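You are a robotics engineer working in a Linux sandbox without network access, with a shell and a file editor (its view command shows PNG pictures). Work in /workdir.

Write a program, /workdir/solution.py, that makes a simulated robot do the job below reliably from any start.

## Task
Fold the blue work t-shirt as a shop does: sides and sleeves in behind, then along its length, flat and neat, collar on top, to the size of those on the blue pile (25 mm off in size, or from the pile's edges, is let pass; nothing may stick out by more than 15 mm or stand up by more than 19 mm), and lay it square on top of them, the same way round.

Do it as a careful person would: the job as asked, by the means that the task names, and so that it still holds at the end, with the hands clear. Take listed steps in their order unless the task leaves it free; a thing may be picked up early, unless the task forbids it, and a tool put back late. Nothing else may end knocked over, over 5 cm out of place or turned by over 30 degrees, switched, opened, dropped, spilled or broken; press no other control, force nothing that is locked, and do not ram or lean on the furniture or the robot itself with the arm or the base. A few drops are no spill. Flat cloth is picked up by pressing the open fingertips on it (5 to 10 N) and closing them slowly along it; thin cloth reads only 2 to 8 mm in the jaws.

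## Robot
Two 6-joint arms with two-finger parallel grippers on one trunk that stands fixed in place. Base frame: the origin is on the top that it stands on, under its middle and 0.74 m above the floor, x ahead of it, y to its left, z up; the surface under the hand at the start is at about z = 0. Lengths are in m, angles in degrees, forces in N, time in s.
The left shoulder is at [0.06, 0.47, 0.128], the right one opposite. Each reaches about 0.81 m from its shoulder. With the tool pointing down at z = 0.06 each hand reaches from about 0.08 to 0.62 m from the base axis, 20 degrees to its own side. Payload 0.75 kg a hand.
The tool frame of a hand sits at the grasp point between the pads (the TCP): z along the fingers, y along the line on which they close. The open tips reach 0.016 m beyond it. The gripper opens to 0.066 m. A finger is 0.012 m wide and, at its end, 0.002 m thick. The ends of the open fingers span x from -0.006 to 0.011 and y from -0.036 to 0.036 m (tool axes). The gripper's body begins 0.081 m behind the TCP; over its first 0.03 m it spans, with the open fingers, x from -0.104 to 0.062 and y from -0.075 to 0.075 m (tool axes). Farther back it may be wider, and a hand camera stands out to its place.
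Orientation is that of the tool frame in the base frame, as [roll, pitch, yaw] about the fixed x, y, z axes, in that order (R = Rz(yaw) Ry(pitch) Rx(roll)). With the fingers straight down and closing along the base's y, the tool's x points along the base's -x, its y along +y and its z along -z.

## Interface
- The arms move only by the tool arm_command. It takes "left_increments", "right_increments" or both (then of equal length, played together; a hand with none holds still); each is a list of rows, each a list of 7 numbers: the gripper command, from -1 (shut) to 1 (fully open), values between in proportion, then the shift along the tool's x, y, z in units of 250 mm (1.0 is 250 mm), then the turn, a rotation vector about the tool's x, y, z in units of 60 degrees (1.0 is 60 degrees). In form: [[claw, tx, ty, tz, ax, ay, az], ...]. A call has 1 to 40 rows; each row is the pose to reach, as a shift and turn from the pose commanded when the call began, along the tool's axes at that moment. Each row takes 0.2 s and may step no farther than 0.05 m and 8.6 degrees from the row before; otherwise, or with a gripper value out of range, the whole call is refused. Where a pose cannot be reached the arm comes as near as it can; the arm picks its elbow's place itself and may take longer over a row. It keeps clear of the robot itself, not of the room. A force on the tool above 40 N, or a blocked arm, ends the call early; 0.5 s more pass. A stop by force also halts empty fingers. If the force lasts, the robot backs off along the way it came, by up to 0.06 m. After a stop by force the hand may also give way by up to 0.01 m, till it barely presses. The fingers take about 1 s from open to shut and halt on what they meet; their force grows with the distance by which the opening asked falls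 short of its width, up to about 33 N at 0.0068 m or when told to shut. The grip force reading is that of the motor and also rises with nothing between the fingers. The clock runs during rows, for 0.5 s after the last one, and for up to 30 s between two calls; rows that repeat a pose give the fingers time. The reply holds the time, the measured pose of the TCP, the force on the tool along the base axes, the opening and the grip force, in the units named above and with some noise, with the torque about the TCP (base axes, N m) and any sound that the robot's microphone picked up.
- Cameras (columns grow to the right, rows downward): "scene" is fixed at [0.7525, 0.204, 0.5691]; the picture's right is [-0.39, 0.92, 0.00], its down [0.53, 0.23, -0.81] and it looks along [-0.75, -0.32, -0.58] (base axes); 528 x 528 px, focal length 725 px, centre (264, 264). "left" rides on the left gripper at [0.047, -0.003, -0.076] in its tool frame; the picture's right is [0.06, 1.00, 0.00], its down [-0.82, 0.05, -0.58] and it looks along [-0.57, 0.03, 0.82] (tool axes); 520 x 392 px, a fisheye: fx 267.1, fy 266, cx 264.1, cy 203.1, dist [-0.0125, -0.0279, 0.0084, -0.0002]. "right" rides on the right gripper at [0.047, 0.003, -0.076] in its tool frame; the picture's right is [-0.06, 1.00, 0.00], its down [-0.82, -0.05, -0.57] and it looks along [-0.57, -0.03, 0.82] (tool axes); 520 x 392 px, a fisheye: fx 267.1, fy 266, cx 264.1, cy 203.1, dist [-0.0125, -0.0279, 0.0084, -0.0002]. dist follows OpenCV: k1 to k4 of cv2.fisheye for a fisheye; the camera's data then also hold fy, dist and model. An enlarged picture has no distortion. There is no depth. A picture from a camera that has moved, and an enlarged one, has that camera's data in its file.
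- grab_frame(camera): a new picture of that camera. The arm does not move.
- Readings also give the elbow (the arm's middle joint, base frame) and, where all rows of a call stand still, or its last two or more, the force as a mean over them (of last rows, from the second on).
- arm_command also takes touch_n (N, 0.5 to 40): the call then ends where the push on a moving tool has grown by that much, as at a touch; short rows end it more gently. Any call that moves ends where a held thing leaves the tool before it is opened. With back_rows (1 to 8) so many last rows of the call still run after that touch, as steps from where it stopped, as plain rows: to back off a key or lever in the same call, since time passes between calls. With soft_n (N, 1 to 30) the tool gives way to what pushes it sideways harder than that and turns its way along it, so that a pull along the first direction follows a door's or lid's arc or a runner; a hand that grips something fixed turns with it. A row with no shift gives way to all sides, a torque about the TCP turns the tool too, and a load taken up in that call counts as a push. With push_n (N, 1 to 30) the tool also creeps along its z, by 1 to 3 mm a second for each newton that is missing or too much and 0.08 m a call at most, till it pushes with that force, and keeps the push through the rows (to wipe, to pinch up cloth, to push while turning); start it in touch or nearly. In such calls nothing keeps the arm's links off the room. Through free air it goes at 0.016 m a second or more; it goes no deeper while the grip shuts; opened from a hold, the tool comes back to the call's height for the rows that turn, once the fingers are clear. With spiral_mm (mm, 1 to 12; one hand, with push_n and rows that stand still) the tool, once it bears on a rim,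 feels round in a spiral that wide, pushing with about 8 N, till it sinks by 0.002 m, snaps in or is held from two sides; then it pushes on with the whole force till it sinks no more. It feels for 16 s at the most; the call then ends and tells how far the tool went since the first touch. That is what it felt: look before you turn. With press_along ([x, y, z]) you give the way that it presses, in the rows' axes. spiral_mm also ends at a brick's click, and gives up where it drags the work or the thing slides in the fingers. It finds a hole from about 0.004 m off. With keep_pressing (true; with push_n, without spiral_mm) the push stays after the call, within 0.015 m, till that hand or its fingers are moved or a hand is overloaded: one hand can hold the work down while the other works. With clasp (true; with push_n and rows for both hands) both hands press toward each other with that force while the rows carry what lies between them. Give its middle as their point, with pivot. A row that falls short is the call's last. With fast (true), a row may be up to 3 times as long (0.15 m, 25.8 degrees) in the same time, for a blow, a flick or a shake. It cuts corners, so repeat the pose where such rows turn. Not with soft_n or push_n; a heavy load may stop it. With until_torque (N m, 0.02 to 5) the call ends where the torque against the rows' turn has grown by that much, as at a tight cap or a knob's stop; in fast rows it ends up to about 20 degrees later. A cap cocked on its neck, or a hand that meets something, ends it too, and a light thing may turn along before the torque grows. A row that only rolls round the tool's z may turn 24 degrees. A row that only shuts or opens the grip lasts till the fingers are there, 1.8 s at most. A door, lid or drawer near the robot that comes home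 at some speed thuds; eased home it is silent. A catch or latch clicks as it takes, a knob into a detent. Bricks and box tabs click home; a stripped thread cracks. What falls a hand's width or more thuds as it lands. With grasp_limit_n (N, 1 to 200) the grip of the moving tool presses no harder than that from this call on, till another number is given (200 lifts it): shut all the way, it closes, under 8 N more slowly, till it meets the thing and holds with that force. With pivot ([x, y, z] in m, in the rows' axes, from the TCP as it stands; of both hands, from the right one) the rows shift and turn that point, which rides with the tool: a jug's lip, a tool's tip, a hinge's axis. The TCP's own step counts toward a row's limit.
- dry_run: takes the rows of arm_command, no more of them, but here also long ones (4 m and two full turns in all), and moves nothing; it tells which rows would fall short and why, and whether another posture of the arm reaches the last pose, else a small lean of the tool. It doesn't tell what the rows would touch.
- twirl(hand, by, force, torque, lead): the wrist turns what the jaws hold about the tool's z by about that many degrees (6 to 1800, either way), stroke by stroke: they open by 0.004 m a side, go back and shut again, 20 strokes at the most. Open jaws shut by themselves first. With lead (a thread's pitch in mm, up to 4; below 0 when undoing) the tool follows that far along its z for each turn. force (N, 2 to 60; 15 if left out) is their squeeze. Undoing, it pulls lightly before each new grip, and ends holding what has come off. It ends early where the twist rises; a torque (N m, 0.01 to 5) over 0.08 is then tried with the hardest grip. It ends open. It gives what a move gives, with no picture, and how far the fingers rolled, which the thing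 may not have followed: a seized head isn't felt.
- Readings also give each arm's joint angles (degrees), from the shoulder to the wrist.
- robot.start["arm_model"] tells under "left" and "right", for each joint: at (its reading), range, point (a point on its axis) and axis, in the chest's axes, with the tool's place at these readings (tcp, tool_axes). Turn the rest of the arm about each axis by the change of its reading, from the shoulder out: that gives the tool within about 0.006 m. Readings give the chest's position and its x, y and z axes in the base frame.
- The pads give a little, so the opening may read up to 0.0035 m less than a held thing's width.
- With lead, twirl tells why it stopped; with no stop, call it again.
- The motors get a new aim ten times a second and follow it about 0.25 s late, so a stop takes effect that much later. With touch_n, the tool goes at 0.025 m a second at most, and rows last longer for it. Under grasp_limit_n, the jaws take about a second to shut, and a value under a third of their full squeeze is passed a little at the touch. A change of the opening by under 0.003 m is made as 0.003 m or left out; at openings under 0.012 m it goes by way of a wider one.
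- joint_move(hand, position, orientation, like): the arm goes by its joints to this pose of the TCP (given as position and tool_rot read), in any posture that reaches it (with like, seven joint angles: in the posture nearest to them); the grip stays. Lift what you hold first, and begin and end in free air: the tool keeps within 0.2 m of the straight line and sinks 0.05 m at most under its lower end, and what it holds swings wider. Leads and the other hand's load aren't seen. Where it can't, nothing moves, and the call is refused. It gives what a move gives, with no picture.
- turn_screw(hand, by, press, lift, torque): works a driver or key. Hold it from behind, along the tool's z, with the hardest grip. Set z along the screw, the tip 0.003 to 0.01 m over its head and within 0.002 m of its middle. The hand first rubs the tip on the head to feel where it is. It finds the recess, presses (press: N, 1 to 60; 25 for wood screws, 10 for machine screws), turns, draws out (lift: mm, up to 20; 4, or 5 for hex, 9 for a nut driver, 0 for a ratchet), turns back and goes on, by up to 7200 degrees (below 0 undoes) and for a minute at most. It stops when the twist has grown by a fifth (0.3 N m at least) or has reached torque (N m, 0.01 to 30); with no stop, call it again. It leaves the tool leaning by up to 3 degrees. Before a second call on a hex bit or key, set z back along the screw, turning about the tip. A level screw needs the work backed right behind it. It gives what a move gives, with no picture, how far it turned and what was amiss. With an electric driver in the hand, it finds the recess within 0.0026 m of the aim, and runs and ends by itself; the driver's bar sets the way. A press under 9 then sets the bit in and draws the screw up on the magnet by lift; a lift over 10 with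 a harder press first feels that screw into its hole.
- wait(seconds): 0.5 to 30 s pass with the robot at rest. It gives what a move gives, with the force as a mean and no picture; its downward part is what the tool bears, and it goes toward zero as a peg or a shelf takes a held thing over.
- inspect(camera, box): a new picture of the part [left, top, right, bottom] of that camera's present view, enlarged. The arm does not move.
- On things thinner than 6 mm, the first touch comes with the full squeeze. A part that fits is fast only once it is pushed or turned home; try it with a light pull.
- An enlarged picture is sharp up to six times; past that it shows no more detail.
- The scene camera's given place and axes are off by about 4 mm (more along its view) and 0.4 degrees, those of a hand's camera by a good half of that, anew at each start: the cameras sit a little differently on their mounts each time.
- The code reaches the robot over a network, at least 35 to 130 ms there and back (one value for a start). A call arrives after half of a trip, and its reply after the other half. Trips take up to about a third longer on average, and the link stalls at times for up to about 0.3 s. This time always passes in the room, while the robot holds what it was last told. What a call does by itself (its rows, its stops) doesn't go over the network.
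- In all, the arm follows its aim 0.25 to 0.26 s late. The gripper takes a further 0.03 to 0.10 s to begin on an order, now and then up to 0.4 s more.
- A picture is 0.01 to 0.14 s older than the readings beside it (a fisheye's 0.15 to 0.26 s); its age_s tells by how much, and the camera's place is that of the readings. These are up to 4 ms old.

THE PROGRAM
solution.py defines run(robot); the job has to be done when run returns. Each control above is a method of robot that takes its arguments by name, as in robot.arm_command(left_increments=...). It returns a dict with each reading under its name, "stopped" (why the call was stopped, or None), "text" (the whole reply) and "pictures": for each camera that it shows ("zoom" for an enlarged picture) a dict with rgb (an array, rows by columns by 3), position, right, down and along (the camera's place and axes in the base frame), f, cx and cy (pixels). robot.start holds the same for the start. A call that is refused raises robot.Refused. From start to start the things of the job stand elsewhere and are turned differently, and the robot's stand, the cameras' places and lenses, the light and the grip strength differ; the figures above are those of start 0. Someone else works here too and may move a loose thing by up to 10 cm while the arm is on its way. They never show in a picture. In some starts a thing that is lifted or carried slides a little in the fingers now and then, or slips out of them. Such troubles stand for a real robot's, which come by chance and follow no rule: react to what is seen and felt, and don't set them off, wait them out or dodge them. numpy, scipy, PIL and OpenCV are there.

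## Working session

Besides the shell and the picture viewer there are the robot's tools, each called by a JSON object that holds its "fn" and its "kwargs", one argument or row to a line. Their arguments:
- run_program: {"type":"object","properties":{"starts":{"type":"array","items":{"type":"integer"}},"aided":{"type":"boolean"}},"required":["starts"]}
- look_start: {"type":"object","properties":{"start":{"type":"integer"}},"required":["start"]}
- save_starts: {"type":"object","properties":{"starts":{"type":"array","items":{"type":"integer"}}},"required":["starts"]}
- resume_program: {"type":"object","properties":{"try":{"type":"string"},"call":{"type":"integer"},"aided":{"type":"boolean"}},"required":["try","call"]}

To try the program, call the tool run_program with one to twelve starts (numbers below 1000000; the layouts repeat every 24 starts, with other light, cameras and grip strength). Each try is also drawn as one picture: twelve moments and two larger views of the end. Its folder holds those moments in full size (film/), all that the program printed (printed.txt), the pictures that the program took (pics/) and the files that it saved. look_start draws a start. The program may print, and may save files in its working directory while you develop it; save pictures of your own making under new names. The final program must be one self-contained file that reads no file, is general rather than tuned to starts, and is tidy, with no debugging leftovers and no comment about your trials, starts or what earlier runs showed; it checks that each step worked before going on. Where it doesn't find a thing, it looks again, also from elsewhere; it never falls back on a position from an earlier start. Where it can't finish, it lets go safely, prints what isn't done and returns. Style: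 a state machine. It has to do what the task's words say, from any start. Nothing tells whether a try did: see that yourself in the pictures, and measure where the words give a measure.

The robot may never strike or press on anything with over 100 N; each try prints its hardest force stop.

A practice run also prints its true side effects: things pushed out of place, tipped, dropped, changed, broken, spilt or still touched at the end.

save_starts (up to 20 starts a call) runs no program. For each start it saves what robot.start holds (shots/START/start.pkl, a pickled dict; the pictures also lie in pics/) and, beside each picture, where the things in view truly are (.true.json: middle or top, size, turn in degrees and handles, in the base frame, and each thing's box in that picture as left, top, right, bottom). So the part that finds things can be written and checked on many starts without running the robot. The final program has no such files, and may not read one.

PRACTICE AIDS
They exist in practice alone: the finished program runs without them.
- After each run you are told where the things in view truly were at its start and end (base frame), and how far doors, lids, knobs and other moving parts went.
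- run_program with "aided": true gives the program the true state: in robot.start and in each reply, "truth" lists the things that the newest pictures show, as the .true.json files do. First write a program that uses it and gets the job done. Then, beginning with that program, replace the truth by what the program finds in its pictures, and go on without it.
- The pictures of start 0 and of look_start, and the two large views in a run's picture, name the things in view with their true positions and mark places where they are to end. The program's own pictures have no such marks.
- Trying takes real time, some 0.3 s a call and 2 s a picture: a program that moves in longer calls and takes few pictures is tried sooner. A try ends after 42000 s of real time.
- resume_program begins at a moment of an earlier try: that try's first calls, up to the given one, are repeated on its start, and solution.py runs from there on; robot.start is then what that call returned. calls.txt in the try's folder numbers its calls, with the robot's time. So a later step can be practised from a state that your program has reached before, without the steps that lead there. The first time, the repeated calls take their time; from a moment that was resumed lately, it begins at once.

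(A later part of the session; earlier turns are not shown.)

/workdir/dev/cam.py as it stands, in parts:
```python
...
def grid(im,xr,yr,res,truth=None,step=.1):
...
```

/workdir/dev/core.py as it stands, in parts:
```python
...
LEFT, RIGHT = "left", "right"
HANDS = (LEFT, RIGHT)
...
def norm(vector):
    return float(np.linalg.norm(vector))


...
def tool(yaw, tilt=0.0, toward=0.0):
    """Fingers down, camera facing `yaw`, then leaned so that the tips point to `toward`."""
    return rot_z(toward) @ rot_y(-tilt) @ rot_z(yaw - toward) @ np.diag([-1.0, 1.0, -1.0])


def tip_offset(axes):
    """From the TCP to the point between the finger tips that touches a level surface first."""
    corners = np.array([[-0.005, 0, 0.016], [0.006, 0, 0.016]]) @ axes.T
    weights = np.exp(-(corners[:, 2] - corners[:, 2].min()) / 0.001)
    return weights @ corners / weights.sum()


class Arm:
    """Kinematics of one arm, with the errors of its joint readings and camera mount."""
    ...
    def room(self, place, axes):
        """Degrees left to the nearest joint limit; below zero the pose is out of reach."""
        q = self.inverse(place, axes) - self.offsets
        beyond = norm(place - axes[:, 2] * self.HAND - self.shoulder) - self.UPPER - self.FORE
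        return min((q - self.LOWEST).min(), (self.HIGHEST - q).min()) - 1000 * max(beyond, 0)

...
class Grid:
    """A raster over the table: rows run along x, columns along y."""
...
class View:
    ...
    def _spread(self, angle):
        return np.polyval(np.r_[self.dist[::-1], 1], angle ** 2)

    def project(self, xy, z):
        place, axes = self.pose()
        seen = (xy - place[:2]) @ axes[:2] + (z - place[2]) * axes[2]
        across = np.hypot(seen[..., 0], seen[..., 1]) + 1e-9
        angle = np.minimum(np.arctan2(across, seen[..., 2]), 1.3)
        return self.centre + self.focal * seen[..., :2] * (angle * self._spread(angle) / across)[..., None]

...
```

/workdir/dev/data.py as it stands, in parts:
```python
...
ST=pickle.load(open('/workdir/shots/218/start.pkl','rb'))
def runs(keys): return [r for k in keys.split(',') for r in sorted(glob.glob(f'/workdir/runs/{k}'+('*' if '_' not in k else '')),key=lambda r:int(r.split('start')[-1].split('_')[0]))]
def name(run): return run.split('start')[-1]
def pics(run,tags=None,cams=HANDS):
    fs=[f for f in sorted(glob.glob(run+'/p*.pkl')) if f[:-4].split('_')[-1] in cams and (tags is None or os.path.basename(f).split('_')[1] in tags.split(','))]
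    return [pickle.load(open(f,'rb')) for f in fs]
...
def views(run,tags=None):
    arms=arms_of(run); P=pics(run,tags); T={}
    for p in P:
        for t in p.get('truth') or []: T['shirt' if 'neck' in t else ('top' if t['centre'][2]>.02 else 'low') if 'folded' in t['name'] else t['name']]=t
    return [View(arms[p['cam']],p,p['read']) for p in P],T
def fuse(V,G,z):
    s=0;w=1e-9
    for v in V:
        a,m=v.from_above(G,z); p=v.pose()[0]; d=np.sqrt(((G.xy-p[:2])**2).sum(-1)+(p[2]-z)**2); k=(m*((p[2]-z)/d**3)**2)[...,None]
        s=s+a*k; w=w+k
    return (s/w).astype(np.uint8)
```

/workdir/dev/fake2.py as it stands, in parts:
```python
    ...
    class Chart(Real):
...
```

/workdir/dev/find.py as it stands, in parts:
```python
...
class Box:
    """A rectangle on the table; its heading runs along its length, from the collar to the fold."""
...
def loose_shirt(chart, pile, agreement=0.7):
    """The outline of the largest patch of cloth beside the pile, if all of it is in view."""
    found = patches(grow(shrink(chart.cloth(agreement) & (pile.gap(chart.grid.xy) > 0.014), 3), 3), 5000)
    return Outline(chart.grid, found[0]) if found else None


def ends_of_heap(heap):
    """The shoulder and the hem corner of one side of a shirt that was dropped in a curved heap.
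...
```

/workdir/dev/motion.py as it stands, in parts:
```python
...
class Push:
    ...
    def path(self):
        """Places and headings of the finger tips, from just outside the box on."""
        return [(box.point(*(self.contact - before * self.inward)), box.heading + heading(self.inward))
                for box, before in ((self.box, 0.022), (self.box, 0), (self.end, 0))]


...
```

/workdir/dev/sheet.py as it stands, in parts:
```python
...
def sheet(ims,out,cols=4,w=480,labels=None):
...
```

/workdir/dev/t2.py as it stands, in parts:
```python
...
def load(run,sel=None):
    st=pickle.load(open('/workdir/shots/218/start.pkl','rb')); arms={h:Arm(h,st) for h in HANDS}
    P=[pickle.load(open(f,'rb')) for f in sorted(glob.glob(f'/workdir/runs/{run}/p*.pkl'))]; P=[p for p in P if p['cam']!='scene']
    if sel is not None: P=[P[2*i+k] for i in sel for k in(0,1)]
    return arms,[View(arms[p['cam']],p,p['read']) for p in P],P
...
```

View /workdir/viz/s.png

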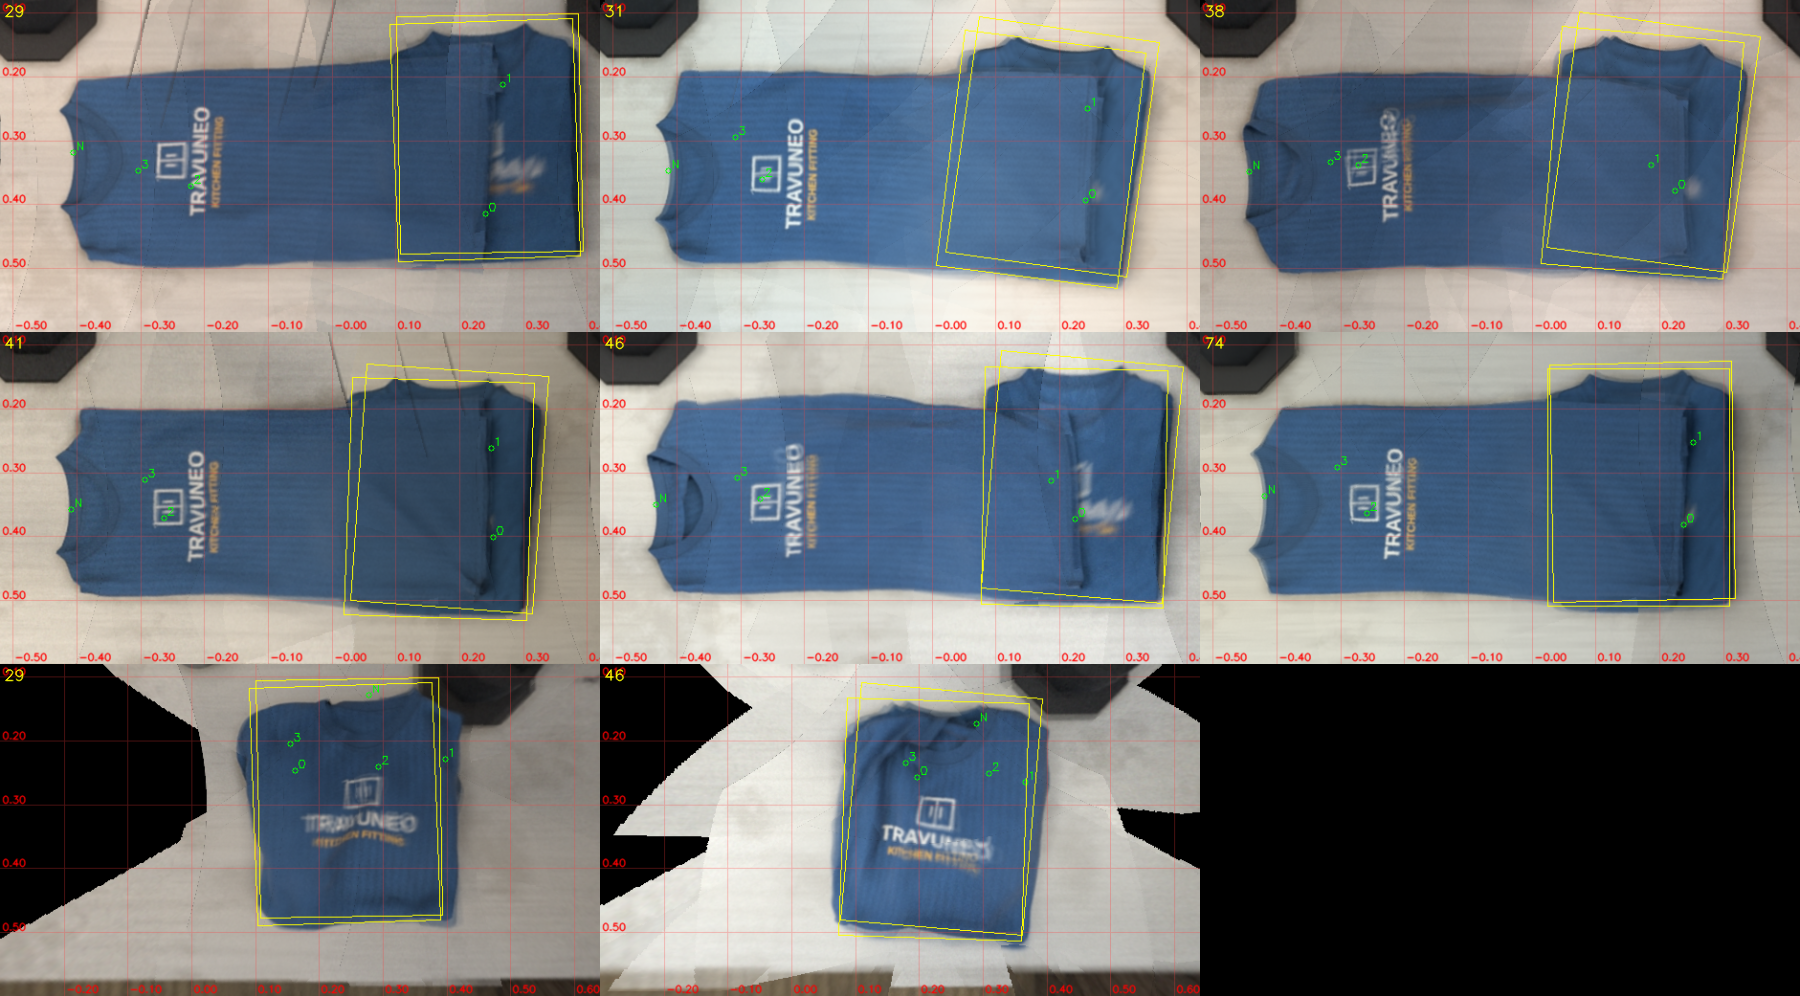

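```bash
cd /workdir; cat > /tmp/a.py <<'E'
import sys; sys.path.insert(0,'/workdir/dev')
from data import *
ims=[];L=[]
def crop(p,c,h=.3):
    uv=cam.project(p,np.array(c)); d=norm(np.array(c)-p['position']); s=int(p['f']*h/d); im=np.pad(p['rgb'],((500,500),(500,500),(0,0)))
    u,v=np.clip(uv,-100,628).astype(int)+500; return im[v-s:v+s,u-s:u+s]
for r in runs('024_start74,024_start31,024_start41,024_start29,024_start46'):
    for t in ('hang3','half','down3'):
        for p in pics(r,t,('scene',)): ims.append(crop(p,(.25,.18,.2))); L.append(name(r)+t)
r=runs('021')[0]
for t in ('lift2','hang3','half'):
    for p in pics(r,t,('scene',)): ims.append(crop(p,(.25,-.08,.2))); L.append('021'+t)
sheet(ims,'viz/s.png',4,420,L)
E
python /tmp/a.py; grep -h  "truth hang3\|truth half\|truth down3\|truth laid" runs/024_start{46,29,74,31,41}/log.txt | cut -c1-300
```

```text
   truth hang3 own [[0.22, 0.204, 0.146], [0.232, 0.359, 0.142], [0.173, 0.32, 0.175], [0.184, 0.186, 0.152]] N [0.176, 0.286, 0.041] open 0.09 top 0.449 corners [[0.253, 0.39, 0.148], [0.141, 0.385, 0.119], [0.128, 0.113, 0.354], [0.195, 0.097, 0.164]]
   truth half own [[0.257, 0.195, 0.041], [0.247, 0.362, 0.04], [0.237, 0.303, 0.04], [0.226, 0.18, 0.04]] N [0.175, 0.286, 0.041] open 0.21 top 0.249 corners [[0.36, 0.391, 0.076], [0.134, 0.384, 0.038], [0.136, 0.133, 0.043], [0.35, 0.096, 0.167]]
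   truth down3 own [[0.257, 0.196, 0.041], [0.266, 0.366, 0.04], [0.252, 0.309, 0.047], [0.234, 0.178, 0.045]] N [0.173, 0.289, 0.041] open 0.3 top 0.093 corners [[0.502, 0.365, 0.045], [0.193, 0.4, 0.061], [0.205, 0.088, 0.064], [0.472, 0.073, 0.056]]
   truth laid own [[0.257, 0.196, 0.041], [0.265, 0.366, 0.04], [0.251, 0.309, 0.045], [0.234, 0.178, 0.044]] N [0.173, 0.289, 0.041] open 0.32 top 0.092 corners [[0.522, 0.358, 0.054], [0.191, 0.4, 0.059], [0.203, 0.088, 0.062], [0.484, 0.067, 0.052]]
   truth hang3 own [[0.172, 0.173, 0.141], [0.183, 0.377, 0.137], [0.152, 0.273, 0.205], [0.137, 0.155, 0.148]] N [0.139, 0.29, 0.104] open 0.08 top 0.468 corners [[0.24, 0.159, 0.163], [0.215, 0.362, 0.149], [0.1, 0.399, 0.156], [0.112, 0.101, 0.129]]
   truth half own [[0.22, 0.169, 0.048], [0.236, 0.393, 0.002], [0.232, 0.294, 0.042], [0.193, 0.164, 0.04]] N [0.123, 0.291, 0.041] open 0.21 top 0.27 corners [[0.332, 0.105, 0.197], [0.302, 0.423, 0.05], [0.106, 0.396, 0.091], [0.143, 0.095, 0.034]]
   truth down3 own [[0.247, 0.162, 0.043], [0.229, 0.397, 0.005], [0.24, 0.292, 0.043], [0.205, 0.155, 0.051]] N [0.128, 0.277, 0.043] open 0.32 top 0.098 corners [[0.458, 0.11, 0.049], [0.451, 0.406, 0.06], [0.103, 0.353, 0.035], [0.162, 0.081, 0.042]]
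   truth laid own [[0.247, 0.162, 0.041], [0.228, 0.397, 0.005], [0.24, 0.292, 0.043], [0.204, 0.155, 0.05]] N [0.128, 0.277, 0.043] open 0.33 top 0.094 corners [[0.468, 0.116, 0.049], [0.467, 0.397, 0.061], [0.103, 0.353, 0.035], [0.161, 0.08, 0.041]]
   truth hang3 own [[0.212, 0.153, 0.142], [0.202, 0.277, 0.106], [0.176, 0.186, 0.201], [0.162, 0.146, 0.172]] N [0.148, 0.171, 0.098] open 0.08 top 0.447 corners [[0.237, 0.291, 0.115], [0.149, 0.328, 0.143], [0.106, 0.114, 0.105], [0.189, 0.041, 0.392]]
   truth hang3 own [[0.211, 0.148, 0.126], [0.213, 0.31, 0.119], [0.215, 0.23, 0.184], [0.161, 0.2, 0.17]] N [0.144, 0.18, 0.098] open 0.08 top 0.445 corners [[0.258, 0.324, 0.159], [0.155, 0.335, 0.128], [0.131, 0.089, 0.127], [0.208, 0.078, 0.156]]
   truth hang3 own [[0.239, 0.143, 0.116], [0.218, 0.302, 0.104], [0.193, 0.22, 0.183], [0.19, 0.194, 0.189]] N [0.15, 0.175, 0.11] open 0.09 top 0.444 corners [[0.204, 0.063, 0.386], [0.259, 0.32, 0.171], [0.151, 0.341, 0.148], [0.151, 0.08, 0.355]]
```

View /workdir/viz/s.png

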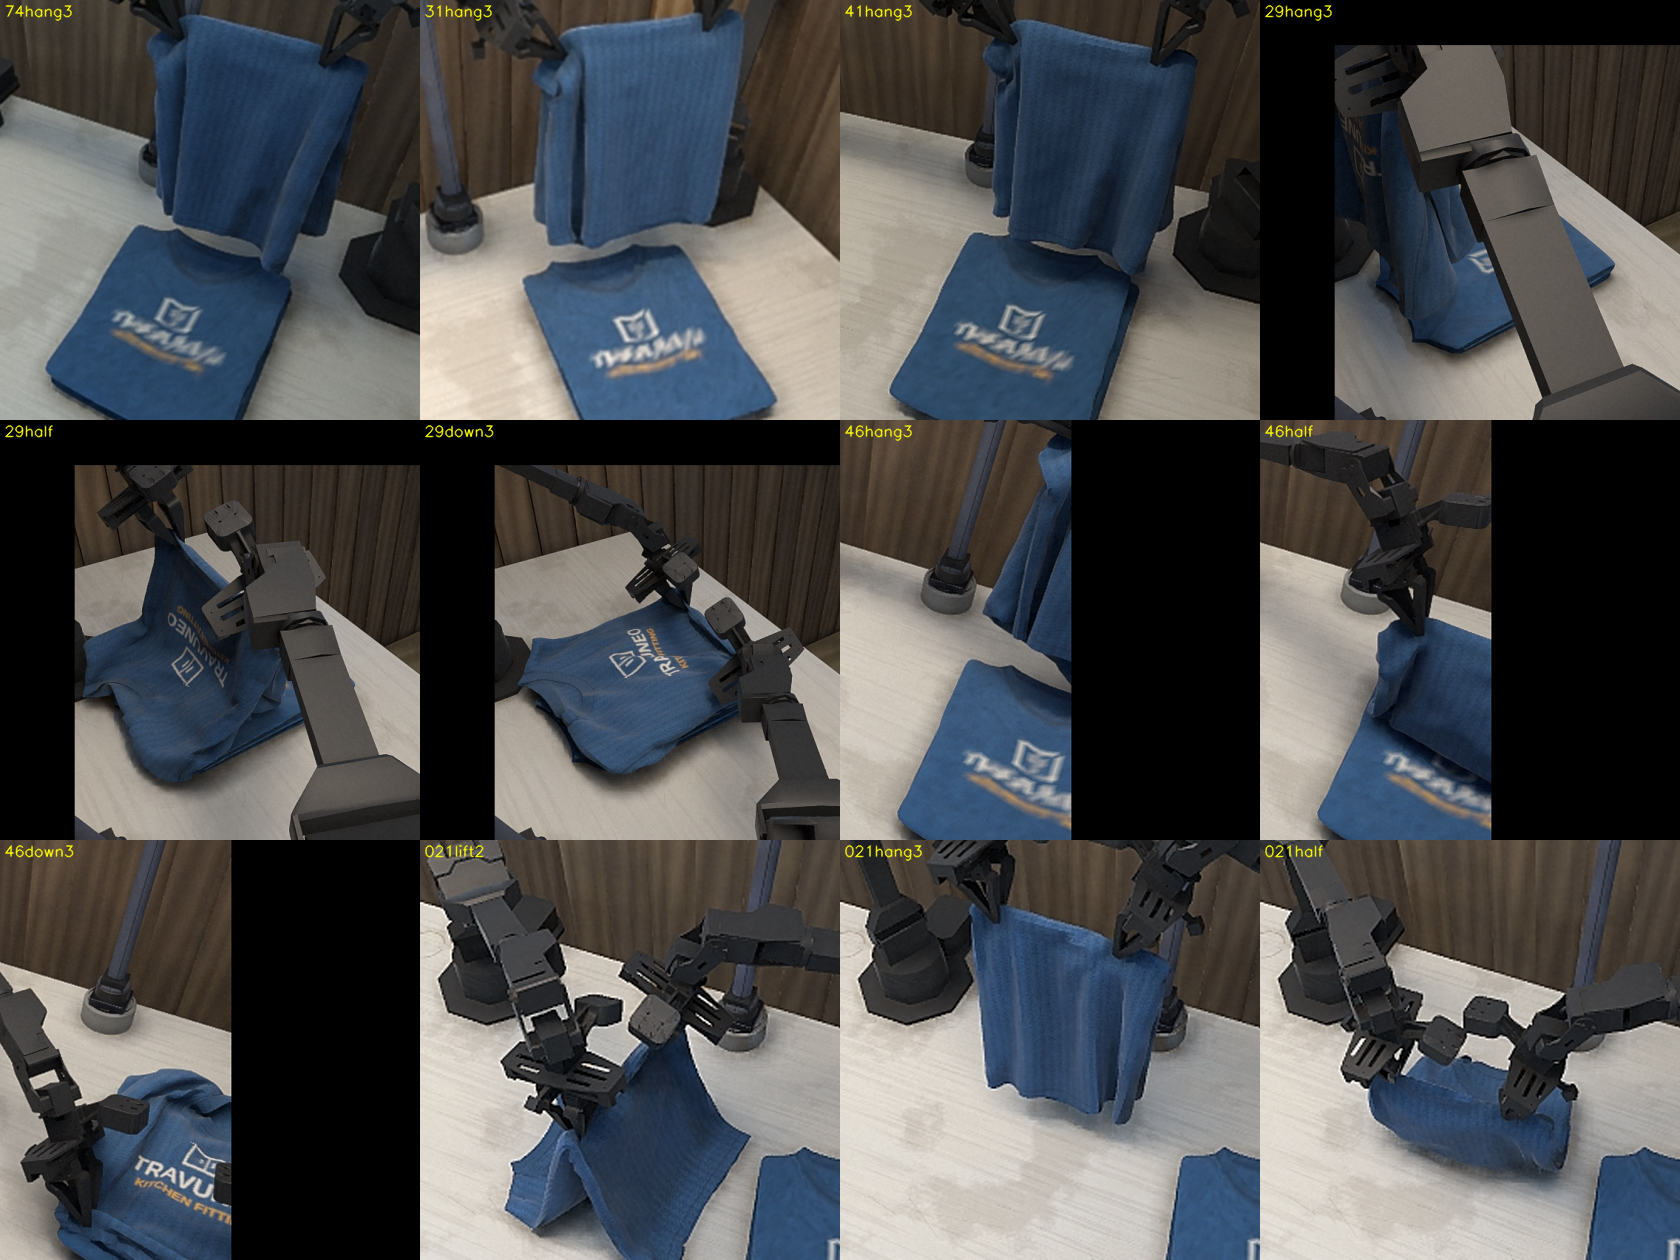

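```bash
cd /workdir
cat > /tmp/a.py <<'E'
import sys; sys.path.insert(0,'/workdir/dev')
from data import *
ims=[];L=[]
for r in runs('024'):
    V,T=views(r,'slideheap')
    if not V: continue
    xr,yr=(.12,.64),(-.62,.2); G=Grid(xr,yr,.002)
    st=pickle.load(open(glob.glob(r+'/s*_spread.pk')[0],'rb')); O=loose_shirt(Chart(V[-9:],.004),Box(**st[1]['pile'])); e=ends_of_heap(O)
    im=cam.grid(fuse(V[-9:],G,.004),xr,yr,.002,[T['shirt']]); px=lambda q:tuple(np.rint((np.array(q[:2])-G.origin)/G.cell).astype(int)[::-1].tolist())
    cv2.polylines(im,[np.array([px(p) for p in O.points])],True,(255,255,0))
    for p in e: cv2.circle(im,px(p),6,(255,0,0),1)
    for p in (st[0]['shoulder'],st[0]['corner']): cv2.circle(im,px(p),3,(255,0,255),1)
    ims.append(im); L.append(name(r)+' n%d'%len(V))
sheet(ims,'viz/s.png',3,410,L)
A={h:Arm(h,ST) for h in HANDS}
rm=lambda h,p,R:round(A[h].room(np.array(p)-tip_offset(R),R))
for yf,yc in((-.085,-.02),(-.07,-.04),(-.06,-.05)):
  for lr in(8,14):
    print(yf,yc,lr,'pinch',rm(LEFT,(.26,yf,.04),tool(0,28,0)),rm(RIGHT,(.43,yf,.04),tool(180,lr,180)),'top',rm(LEFT,(.18,yc+.085,.41),tool(-90,28,-90)),rm(RIGHT,(.18,yc-.085,.41),tool(90,lr,90)),'end',rm(LEFT,(.505,yc+.085,.05),tool(-90,28,-90)),rm(RIGHT,(.505,yc-.085,.05),tool(90,lr,90)))
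E
python /tmp/a.py; grep -h "w0.00" runs/024_start*/log.txt | grep " spread " | awk '{print $NF}' | head -0; for s in 24 25 28 29 31 38 41 43 46 47 74 179; do grep " spread L" runs/024_start$s/log.txt | sed -n '3p' | grep -o "F\[[^]]*\] w0.0[0-9]*" | tr '\n' ' '; echo; done
```

```text
-0.085 -0.02 8 pinch 20 25 top 24 -18 end 27 23
-0.085 -0.02 14 pinch 20 20 top 24 3 end 27 27
-0.07 -0.04 8 pinch 24 22 top 16 -6 end 24 26
-0.07 -0.04 14 pinch 24 16 top 16 6 end 24 29
-0.06 -0.05 8 pinch 27 19 top 11 -3 end 22 28
-0.06 -0.05 14 pinch 27 9 top 11 7 end 22 31
F[-6  7  8] w0.0062 F[ 0 -1 13] w0.0048 
F[ 2 -3  9] w0.0068 F[-1  0 14] w0.0049 
F[-5  2 10] w0.0033 F[ 0  0 11] w0.0052 
F[-2  0 10] w0.0044 F[ 0 -2 15] w0.0054 
F[-6  6  8] w0.0049 F[4 1 8] w0.0046 
F[-3  2  8] w0.0048 F[-4 -1 14] w0.0054 
F[-4  5  9] w0.0042 F[-5  2  8] w0.0042 
F[-6  6 12] w0.0048 F[ 1  0 13] w0.0048 
F[-1  0 10] w0.0048 F[-7 -4  7] w0.0046 
F[-6 10  9] w0.0077 F[-1  0 11] w0.0070 
F[-4  4  8] w0.0044 F[-3  0  3] w0.0072 
F[-2  2  9] w0.0043 F[2 1 2] w0.0055 
```

View /workdir/viz/s.png

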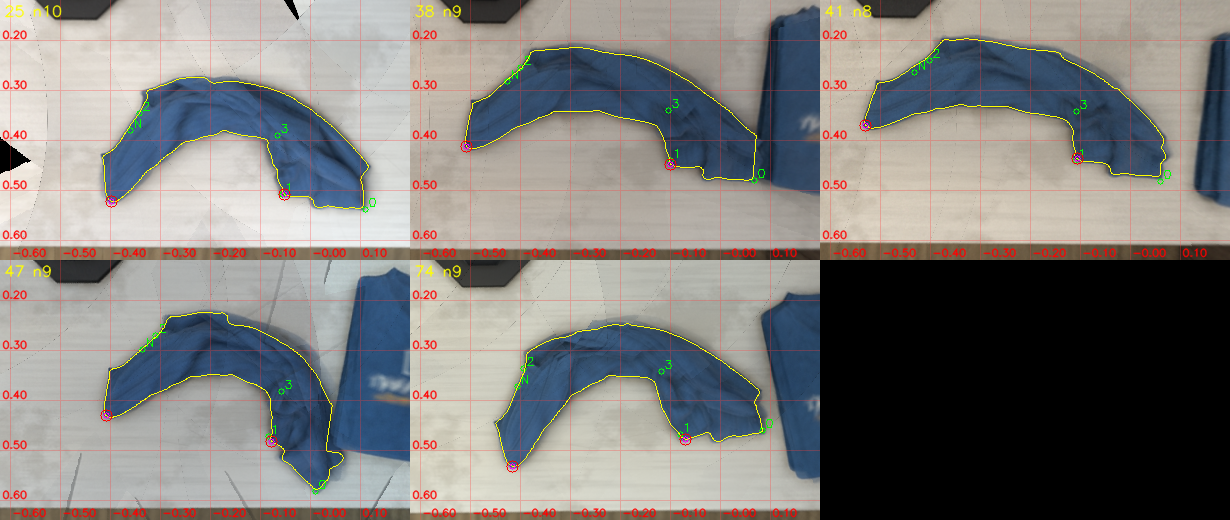

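```bash
cd /workdir; ls; ls dev; wc -l dev/*.py
```

```text
dev
pics
runs
shots
solution.py
start0
viz
__pycache__
ba.py
build.py
cam.py
core.py
data.py
devtail.py
exp015.py
exp021.py
fake.py
fake2.py
find.py
fit.py
fit2.py
height.py
job.py
kin.py
lay.py
lib.py
lib2.py
mkworld.py
mo.py
motion.py
msheet.py
osheet.py
overview.py
rec.py
sheet.py
show3.py
t1.py
t2.py
t3.py
views.py
worlds.pk
x171.py
    90 dev/ba.py
     8 dev/build.py
    46 dev/cam.py
   333 dev/core.py
    27 dev/data.py
    11 dev/devtail.py
    63 dev/exp015.py
    22 dev/exp021.py
    34 dev/fake.py
    35 dev/fake2.py
   259 dev/find.py
    37 dev/fit.py
    15 dev/fit2.py
    22 dev/height.py
   288 dev/job.py
    47 dev/kin.py
    13 dev/lay.py
   104 dev/lib.py
   108 dev/lib2.py
     7 dev/mkworld.py
    11 dev/mo.py
   208 dev/motion.py
     5 dev/msheet.py
    11 dev/osheet.py
    18 dev/overview.py
    33 dev/rec.py
    23 dev/sheet.py
    10 dev/show3.py
    12 dev/t1.py
    18 dev/t2.py
    18 dev/t3.py
    10 dev/views.py
    32 dev/x171.py
  1978 total
```

```bash
cd /workdir; cat dev/core.py
```

```text
import cv2
import numpy as np
from scipy.ndimage import gaussian_filter1d, maximum_filter1d
from scipy.optimize import least_squares
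from scipy.spatial.transform import Rotation

LEFT, RIGHT = "left", "right"
HANDS = (LEFT, RIGHT)
BLUE = 0.14
OPEN = 0.066

# The work t-shirt, lying flat.
NECK_WIDTH, HEM_WIDTH = 0.15, 0.46
NECK_TO_CORNER, SHOULDER_TO_CORNER = 0.69, 0.605
PILE_HEIGHT = 0.039


# ---------------------------------------------------------------- geometry

def rot_y(degrees):
    c, s = np.cos(np.radians(degrees)), np.sin(np.radians(degrees))
    return np.array([[c, 0, s], [0, 1, 0], [-s, 0, c]])


def rot_z(degrees):
    c, s = np.cos(np.radians(degrees)), np.sin(np.radians(degrees))
    return np.array([[c, -s, 0], [s, c, 0], [0, 0, 1]])


def heading(vector):
    return np.degrees(np.arctan2(vector[1], vector[0]))


def direction(degrees):
    return np.array([np.cos(np.radians(degrees)), np.sin(np.radians(degrees))])


def wrap(degrees):
    return (degrees + 180) % 360 - 180


def norm(vector):
    return float(np.linalg.norm(vector))


def unit(vector):
    return np.asarray(vector, float) / norm(vector)


def at(xy, z):
    return np.array([xy[0], xy[1], z], float)


def tool(yaw, tilt=0.0, toward=0.0):
    """Fingers down, camera facing `yaw`, then leaned so that the tips point to `toward`."""
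    return rot_z(toward) @ rot_y(-tilt) @ rot_z(yaw - toward) @ np.diag([-1.0, 1.0, -1.0])


def tip_offset(axes):
    """From the TCP to the point between the finger tips that touches a level surface first."""
    corners = np.array([[-0.005, 0, 0.016], [0.006, 0, 0.016]]) @ axes.T
    weights = np.exp(-(corners[:, 2] - corners[:, 2].min()) / 0.001)
    return weights @ corners / weights.sum()


class Arm:
    """Kinematics of one arm, with the errors of its joint readings and camera mount."""

    UPPER, FORE, HAND = np.hypot(0.3, 0.06), 0.3, 0.2
    CRANK = np.degrees(np.arctan2(0.06, 0.3))
    LOWEST = np.array([-175, -60, CRANK + 10, -175, 12, -175])
    HIGHEST = np.array([175, 70, 178, 175, 126, 175])

    def __init__(self, name, start):
        self.name = name
        self.sign = 1 if name == RIGHT else -1
        self.shoulder = np.add(start["chest position"], start["arm_model"][name]["point"][1])
        self.offsets = np.zeros(6)
        self.mount = np.zeros(6)

    def joints(self, reading):
        return np.array(reading[self.name + "_joint angles"])[[0, 1, 3, 4, 5, 6]]

    def forward(self, q):
        base = rot_z(self.sign * q[0])
        fore = base @ rot_y(q[1] + q[2])
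        axes = fore @ rot_z(self.sign * q[3]) @ rot_y(q[4]) @ rot_z(self.sign * q[5])
        elbow = self.shoulder + (base @ rot_y(q[1] + self.CRANK))[:, 2] * self.UPPER
        return elbow + fore[:, 2] * self.FORE + axes[:, 2] * self.HAND, axes

    def inverse(self, place, axes):
        """Joint angles for a pose; the arm is stretched toward one that is out of reach."""
        wrist = place - axes[:, 2] * self.HAND - self.shoulder
        cosine = (wrist @ wrist - self.UPPER ** 2 - self.FORE ** 2) / (2 * self.UPPER * self.FORE)
        bend = np.arccos(np.clip(cosine, -1, 1))
        pitch = np.degrees(np.arctan2(norm(wrist[:2]), wrist[2])
                           - np.arctan2(self.FORE * np.sin(bend), self.UPPER + self.FORE * np.cos(bend)))
        rest = (rot_z(heading(wrist)) @ rot_y(pitch + np.degrees(bend))).T @ axes
        return np.array([self.sign * heading(wrist), pitch - self.CRANK, np.degrees(bend) + self.CRANK,
                         self.sign * heading(rest[:, 2]), np.degrees(np.arccos(np.clip(rest[2, 2], -1, 1))),
                         self.sign * heading([-rest[2, 0], rest[2, 1]])])

    def room(self, place, axes):
        """Degrees left to the nearest joint limit; below zero the pose is out of reach."""
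        q = self.inverse(place, axes) - self.offsets
        beyond = norm(place - axes[:, 2] * self.HAND - self.shoulder) - self.UPPER - self.FORE
        return min((q - self.LOWEST).min(), (self.HIGHEST - q).min()) - 1000 * max(beyond, 0)

    def motor_pose(self, place, axes):
        """The pose that the motors read when the tool truly has the given one."""
        return self.forward(self.inverse(place, axes) - self.offsets)

    def corrected(self, q, place, axes):
        """The true pose of something that rides on the tool and is read at the given pose."""
        read_place, read_axes = self.forward(q)
        true_place, true_axes = self.forward(q + self.offsets)
        turn = true_axes @ read_axes.T
        return true_place + turn @ (place - read_place), turn @ axes

    def radius(self, xy):
        return norm(np.asarray(xy)[:2] - self.shoulder[:2])

    def azimuth(self, xy):
        return heading(np.asarray(xy)[:2] - self.shoulder[:2])

    def reaching(self, tip, yaw=None, toward=None, least=0, spare=20, above=0.0):
        """The tips' place and the most upright tool that gets there with room to spare in the joints."""
        tip = np.array(tip, float)
        outward = self.azimuth(tip)
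        most = int(np.interp(tip[2], (0.0, 0.15), (48, 90)))
        options = [tool(outward if yaw is None else yaw, tilt, outward if toward is None else toward)
                   for tilt in range(least, most + 1, 2)]
        return tip, max(options, key=lambda axes: min(self.room(tip - tip_offset(axes), axes), spare))


# ------------------------------------------------------------------ vision

class Grid:
    """A raster over the table: rows run along x, columns along y."""

    def __init__(self, x_range, y_range, cell):
        self.origin, self.cell = np.array([x_range[0], y_range[0]]), cell
        self.xy = np.stack(np.meshgrid(np.arange(*x_range, cell), np.arange(*y_range, cell), indexing="ij"), -1)

    def to_world(self, pixels):
        return self.origin + np.asarray(pixels, float)[..., ::-1] * self.cell

    def sample(self, image, xy):
        index = np.rint((np.asarray(xy) - self.origin) / self.cell).astype(int)
        index = np.clip(index, 0, np.array(image.shape[:2]) - 1)
        return image[index[..., 0], index[..., 1]]


def disc(radius):
    return cv2.getStructuringElement(cv2.MORPH_ELLIPSE, (2 * radius + 1, 2 * radius + 1))


def grow(mask, radius):
    return cv2.dilate(mask.astype(np.uint8), disc(radius)) > 0


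def shrink(mask, radius):
    return cv2.erode(mask.astype(np.uint8), disc(radius)) > 0


class View:
    """A picture of a hand camera, placed by the calibrated arm."""

    FIELD = 262

    def __init__(self, arm, picture, reading):
        self.arm, self.q = arm, arm.joints(reading)
        self.rgb = np.asarray(picture["rgb"])
        self.read_place = np.array(picture["position"], float)
        self.read_axes = np.array([picture["right"], picture["down"], picture["along"]], float).T
        self.focal = np.array([picture["f"], picture["fy"]])
        self.centre = np.array([picture["cx"], picture["cy"]]) - 0.5
        self.dist = np.array(picture["dist"])
        self.clear = self._clear_of_fingers(reading[arm.name + "_gripper_width"])

    def _clear_of_fingers(self, opening):
        rows, columns = np.mgrid[:self.rgb.shape[0], :self.rgb.shape[1]]
        u, v = columns - self.centre[0], rows - self.centre[1]
        side = np.abs(u - (0.06 * v + 2) * self.arm.sign * 0.5)
        tip = 1250 * opening
        fingers = (side > tip - 16 + 0.15 * (v + 55)) & (v > -66 + 0.3 * np.clip(side - tip, 0, 130))
        return (np.hypot(u, v) < self.FIELD) & ~fingers

    def pose(self):
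        mount = self.arm.mount
        return self.arm.corrected(self.q, self.read_place + self.read_axes @ mount[3:],
                                  self.read_axes @ Rotation.from_rotvec(mount[:3]).as_matrix())

    def _spread(self, angle):
        return np.polyval(np.r_[self.dist[::-1], 1], angle ** 2)

    def project(self, xy, z):
        place, axes = self.pose()
        seen = (xy - place[:2]) @ axes[:2] + (z - place[2]) * axes[2]
        across = np.hypot(seen[..., 0], seen[..., 1]) + 1e-9
        angle = np.minimum(np.arctan2(across, seen[..., 2]), 1.3)
        return self.centre + self.focal * seen[..., :2] * (angle * self._spread(angle) / across)[..., None]

    def rays(self, pixels):
        """Unit rays in the camera's own axes."""
        flat = (pixels - self.centre) / self.focal
        radius = angle = np.linalg.norm(flat, axis=-1) + 1e-9
        for _ in range(8):
            angle = radius / self._spread(angle)
        return np.column_stack([flat * (np.sin(angle) / radius)[:, None], np.cos(angle)])

    def from_above(self, grid, z):
        """The picture laid onto the plane at height z, and where it is valid."""
        pixels = self.project(grid.xy, z).astype(np.float32)
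        valid = cv2.remap(self.clear.astype(np.uint8), pixels, None, cv2.INTER_NEAREST) > 0
        return cv2.remap(self.rgb, pixels, None, cv2.INTER_LINEAR), valid


def blueness(rgb):
    rgb = rgb.astype(np.float32)
    return (rgb[..., 2] - rgb[..., 0]) / (rgb[..., 2] + rgb[..., 0] + 20)


class Chart:
    """What several views show on the plane at height z, each weighted by its sharpness there."""

    GRID = Grid((0.04, 0.68), (-0.88, 0.88), 0.002)

    def __init__(self, views, z, grid=GRID):
        self.grid = grid
        cloth, bare, dark = (np.zeros(grid.xy.shape[:2]) for _ in range(3))
        for view in views:
            rgb, valid = view.from_above(grid, z)
            place = view.pose()[0]
            height = place[2] - z
            weight = valid * height / (((grid.xy - place[:2]) ** 2).sum(-1) + height ** 2) ** 1.5
            blue = blueness(rgb) > BLUE
            lit = rgb.max(-1) > 0.4 * np.percentile(view.rgb.max(-1)[view.clear], 85)
            cloth += weight * blue
            bare += weight * (lit & ~blue)
            dark += weight * ~(lit | blue)
        self.share = cloth / (cloth + bare + 1e-9)
        self.seen = cloth + bare > 0.5
        self.dark = dark > cloth + bare

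    def cloth(self, agreement=0.7):
        return grow(shrink(shrink(grow(self.seen & (self.share > agreement), 3), 3), 2), 2)


class Calibration:
    """Finds the arms' joint errors from features that several views of the table share."""

    GRID = Grid((-0.08, 0.64), (-0.8, 0.8), 0.0015)
    PLANE = 0.015
    SPREAD = np.tile(np.r_[1.5, 0.5, 0.5, 3, 3, 3, [0.004] * 3, [0.002] * 3], 2)

    def __init__(self, arms, views):
        self.arms, self.views = arms, views

    def solve(self):
        """Sets the errors in the arms; returns the fewest good matches that an arm has."""
        errors = np.concatenate([np.r_[arm.offsets, arm.mount] for arm in self.arms]) / self.SPREAD
        for gate, scales in ((0.12, (0.02, 0.005, 0.002)), (0.02, (0.002, 0.001))):
            self._match(gate)
            if len(self.bare) < 20:
                return 0
            for scale in scales:
                errors = least_squares(self._residuals, errors, args=(scale,), max_nfev=12).x
            self._apply(errors)
        good = np.abs(self._misses()[0]) < 0.002
        owner = np.array([view.arm.name for view in self.views])[self.pairs]
        return min(int((good & (owner == arm.name).any(1)).sum()) for arm in self.arms)

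    def _apply(self, errors):
        for arm, own in zip(self.arms, (errors * self.SPREAD).reshape(2, 12)):
            arm.offsets, arm.mount = own[:6], own[6:]

    def _features(self, view):
        rgb, valid = view.from_above(self.GRID, self.PLANE)
        grey = np.log(cv2.cvtColor(rgb, cv2.COLOR_RGB2GRAY).astype(np.float32) + 12) * valid
        mean = cv2.blur(grey, (61, 61)) / (cv2.blur(valid.astype(np.float32), (61, 61)) + 1e-3)
        image = (128 + 127 * np.tanh(3 * (grey - mean) * valid)).astype(np.uint8)
        sift = cv2.SIFT_create(2500, contrastThreshold=0.006)
        found = {point.pt: point for point in sift.detect(image, shrink(valid, 6).astype(np.uint8))
                 if point.size > 3}
        for point in found.values():
            point.angle = 0
        points, descriptors = sift.compute(image, list(found.values()))
        if not points:
            return None
        xy = self.GRID.to_world([point.pt for point in points])
        bare = self.GRID.sample(~grow(valid & (blueness(rgb) > 0.15), 16), xy)
        return xy, view.rays(view.project(xy, self.PLANE)), descriptors, bare

    def _match(self, gate):
        features = [self._features(view) for view in self.views]
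        usable = [i for i, found in enumerate(features) if found is not None]
        pairs, rays, bare = [], [], []
        for i, j in ((i, j) for i in usable for j in usable if j < i):
            (xy_a, rays_a, text_a, bare_a), (xy_b, rays_b, text_b, bare_b) = features[i], features[j]
            cost = (text_a ** 2).sum(1)[:, None] + (text_b ** 2).sum(1) - 2 * text_a @ text_b.T
            cost[np.hypot(xy_a[:, :1] - xy_b[:, 0], xy_a[:, 1:] - xy_b[:, 1]) > gate] = 1e6
            a, b = np.arange(len(cost)), cost.argmin(1)
            best, mutual = cost[a, b], cost.argmin(0)[b] == a
            cost[a, b] = 1e6
            keep = mutual & (best < 0.64 * cost.min(1)) & (best < 230 ** 2)
            a, b = a[keep], b[keep]
            if gate > 0.05 and len(a) >= 10:
                keep = cv2.estimateAffine2D(xy_a[a] * 1000, xy_b[b] * 1000, ransacReprojThreshold=10)[1]
                a, b = a[keep.ravel() > 0], b[keep.ravel() > 0]
            if len(a) >= 10:
                pairs += [(i, j)] * len(a)
                rays += zip(rays_a[a], rays_b[b])
                bare += list(bare_a[a] & bare_b[b])
        self.pairs, self.rays, self.bare = np.array(pairs), np.array(rays), np.array(bare)

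    def _misses(self):
        """By what angle each pair of rays misses, and how far off the table's plane they meet."""
        places, axes = (np.array(part)[self.pairs] for part in zip(*(view.pose() for view in self.views)))
        rays = np.einsum("nkij,nkj->nki", axes, self.rays)
        lengths = -places[..., 2] / rays[..., 2]
        base = places[:, 1] - places[:, 0]
        normal = np.cross(base, rays[:, 0] + rays[:, 1])
        normal /= np.linalg.norm(normal, axis=1, keepdims=True) + 1e-9
        apart = (places + rays * lengths[..., None])[..., :2]
        along = np.cross(normal, [0, 0, 1])[:, :2]
        return (((rays[:, 0] - rays[:, 1]) * normal).sum(1),
                ((apart[:, 0] - apart[:, 1]) * along).sum(1) * (-rays[..., 2] / lengths).min(1) * self.bare)

    def _residuals(self, errors, scale):
        self._apply(errors)
        misses = np.concatenate(self._misses()) / scale
        return np.r_[0.4 * np.sign(misses) * np.sqrt(np.log1p(misses ** 2)), errors]
```

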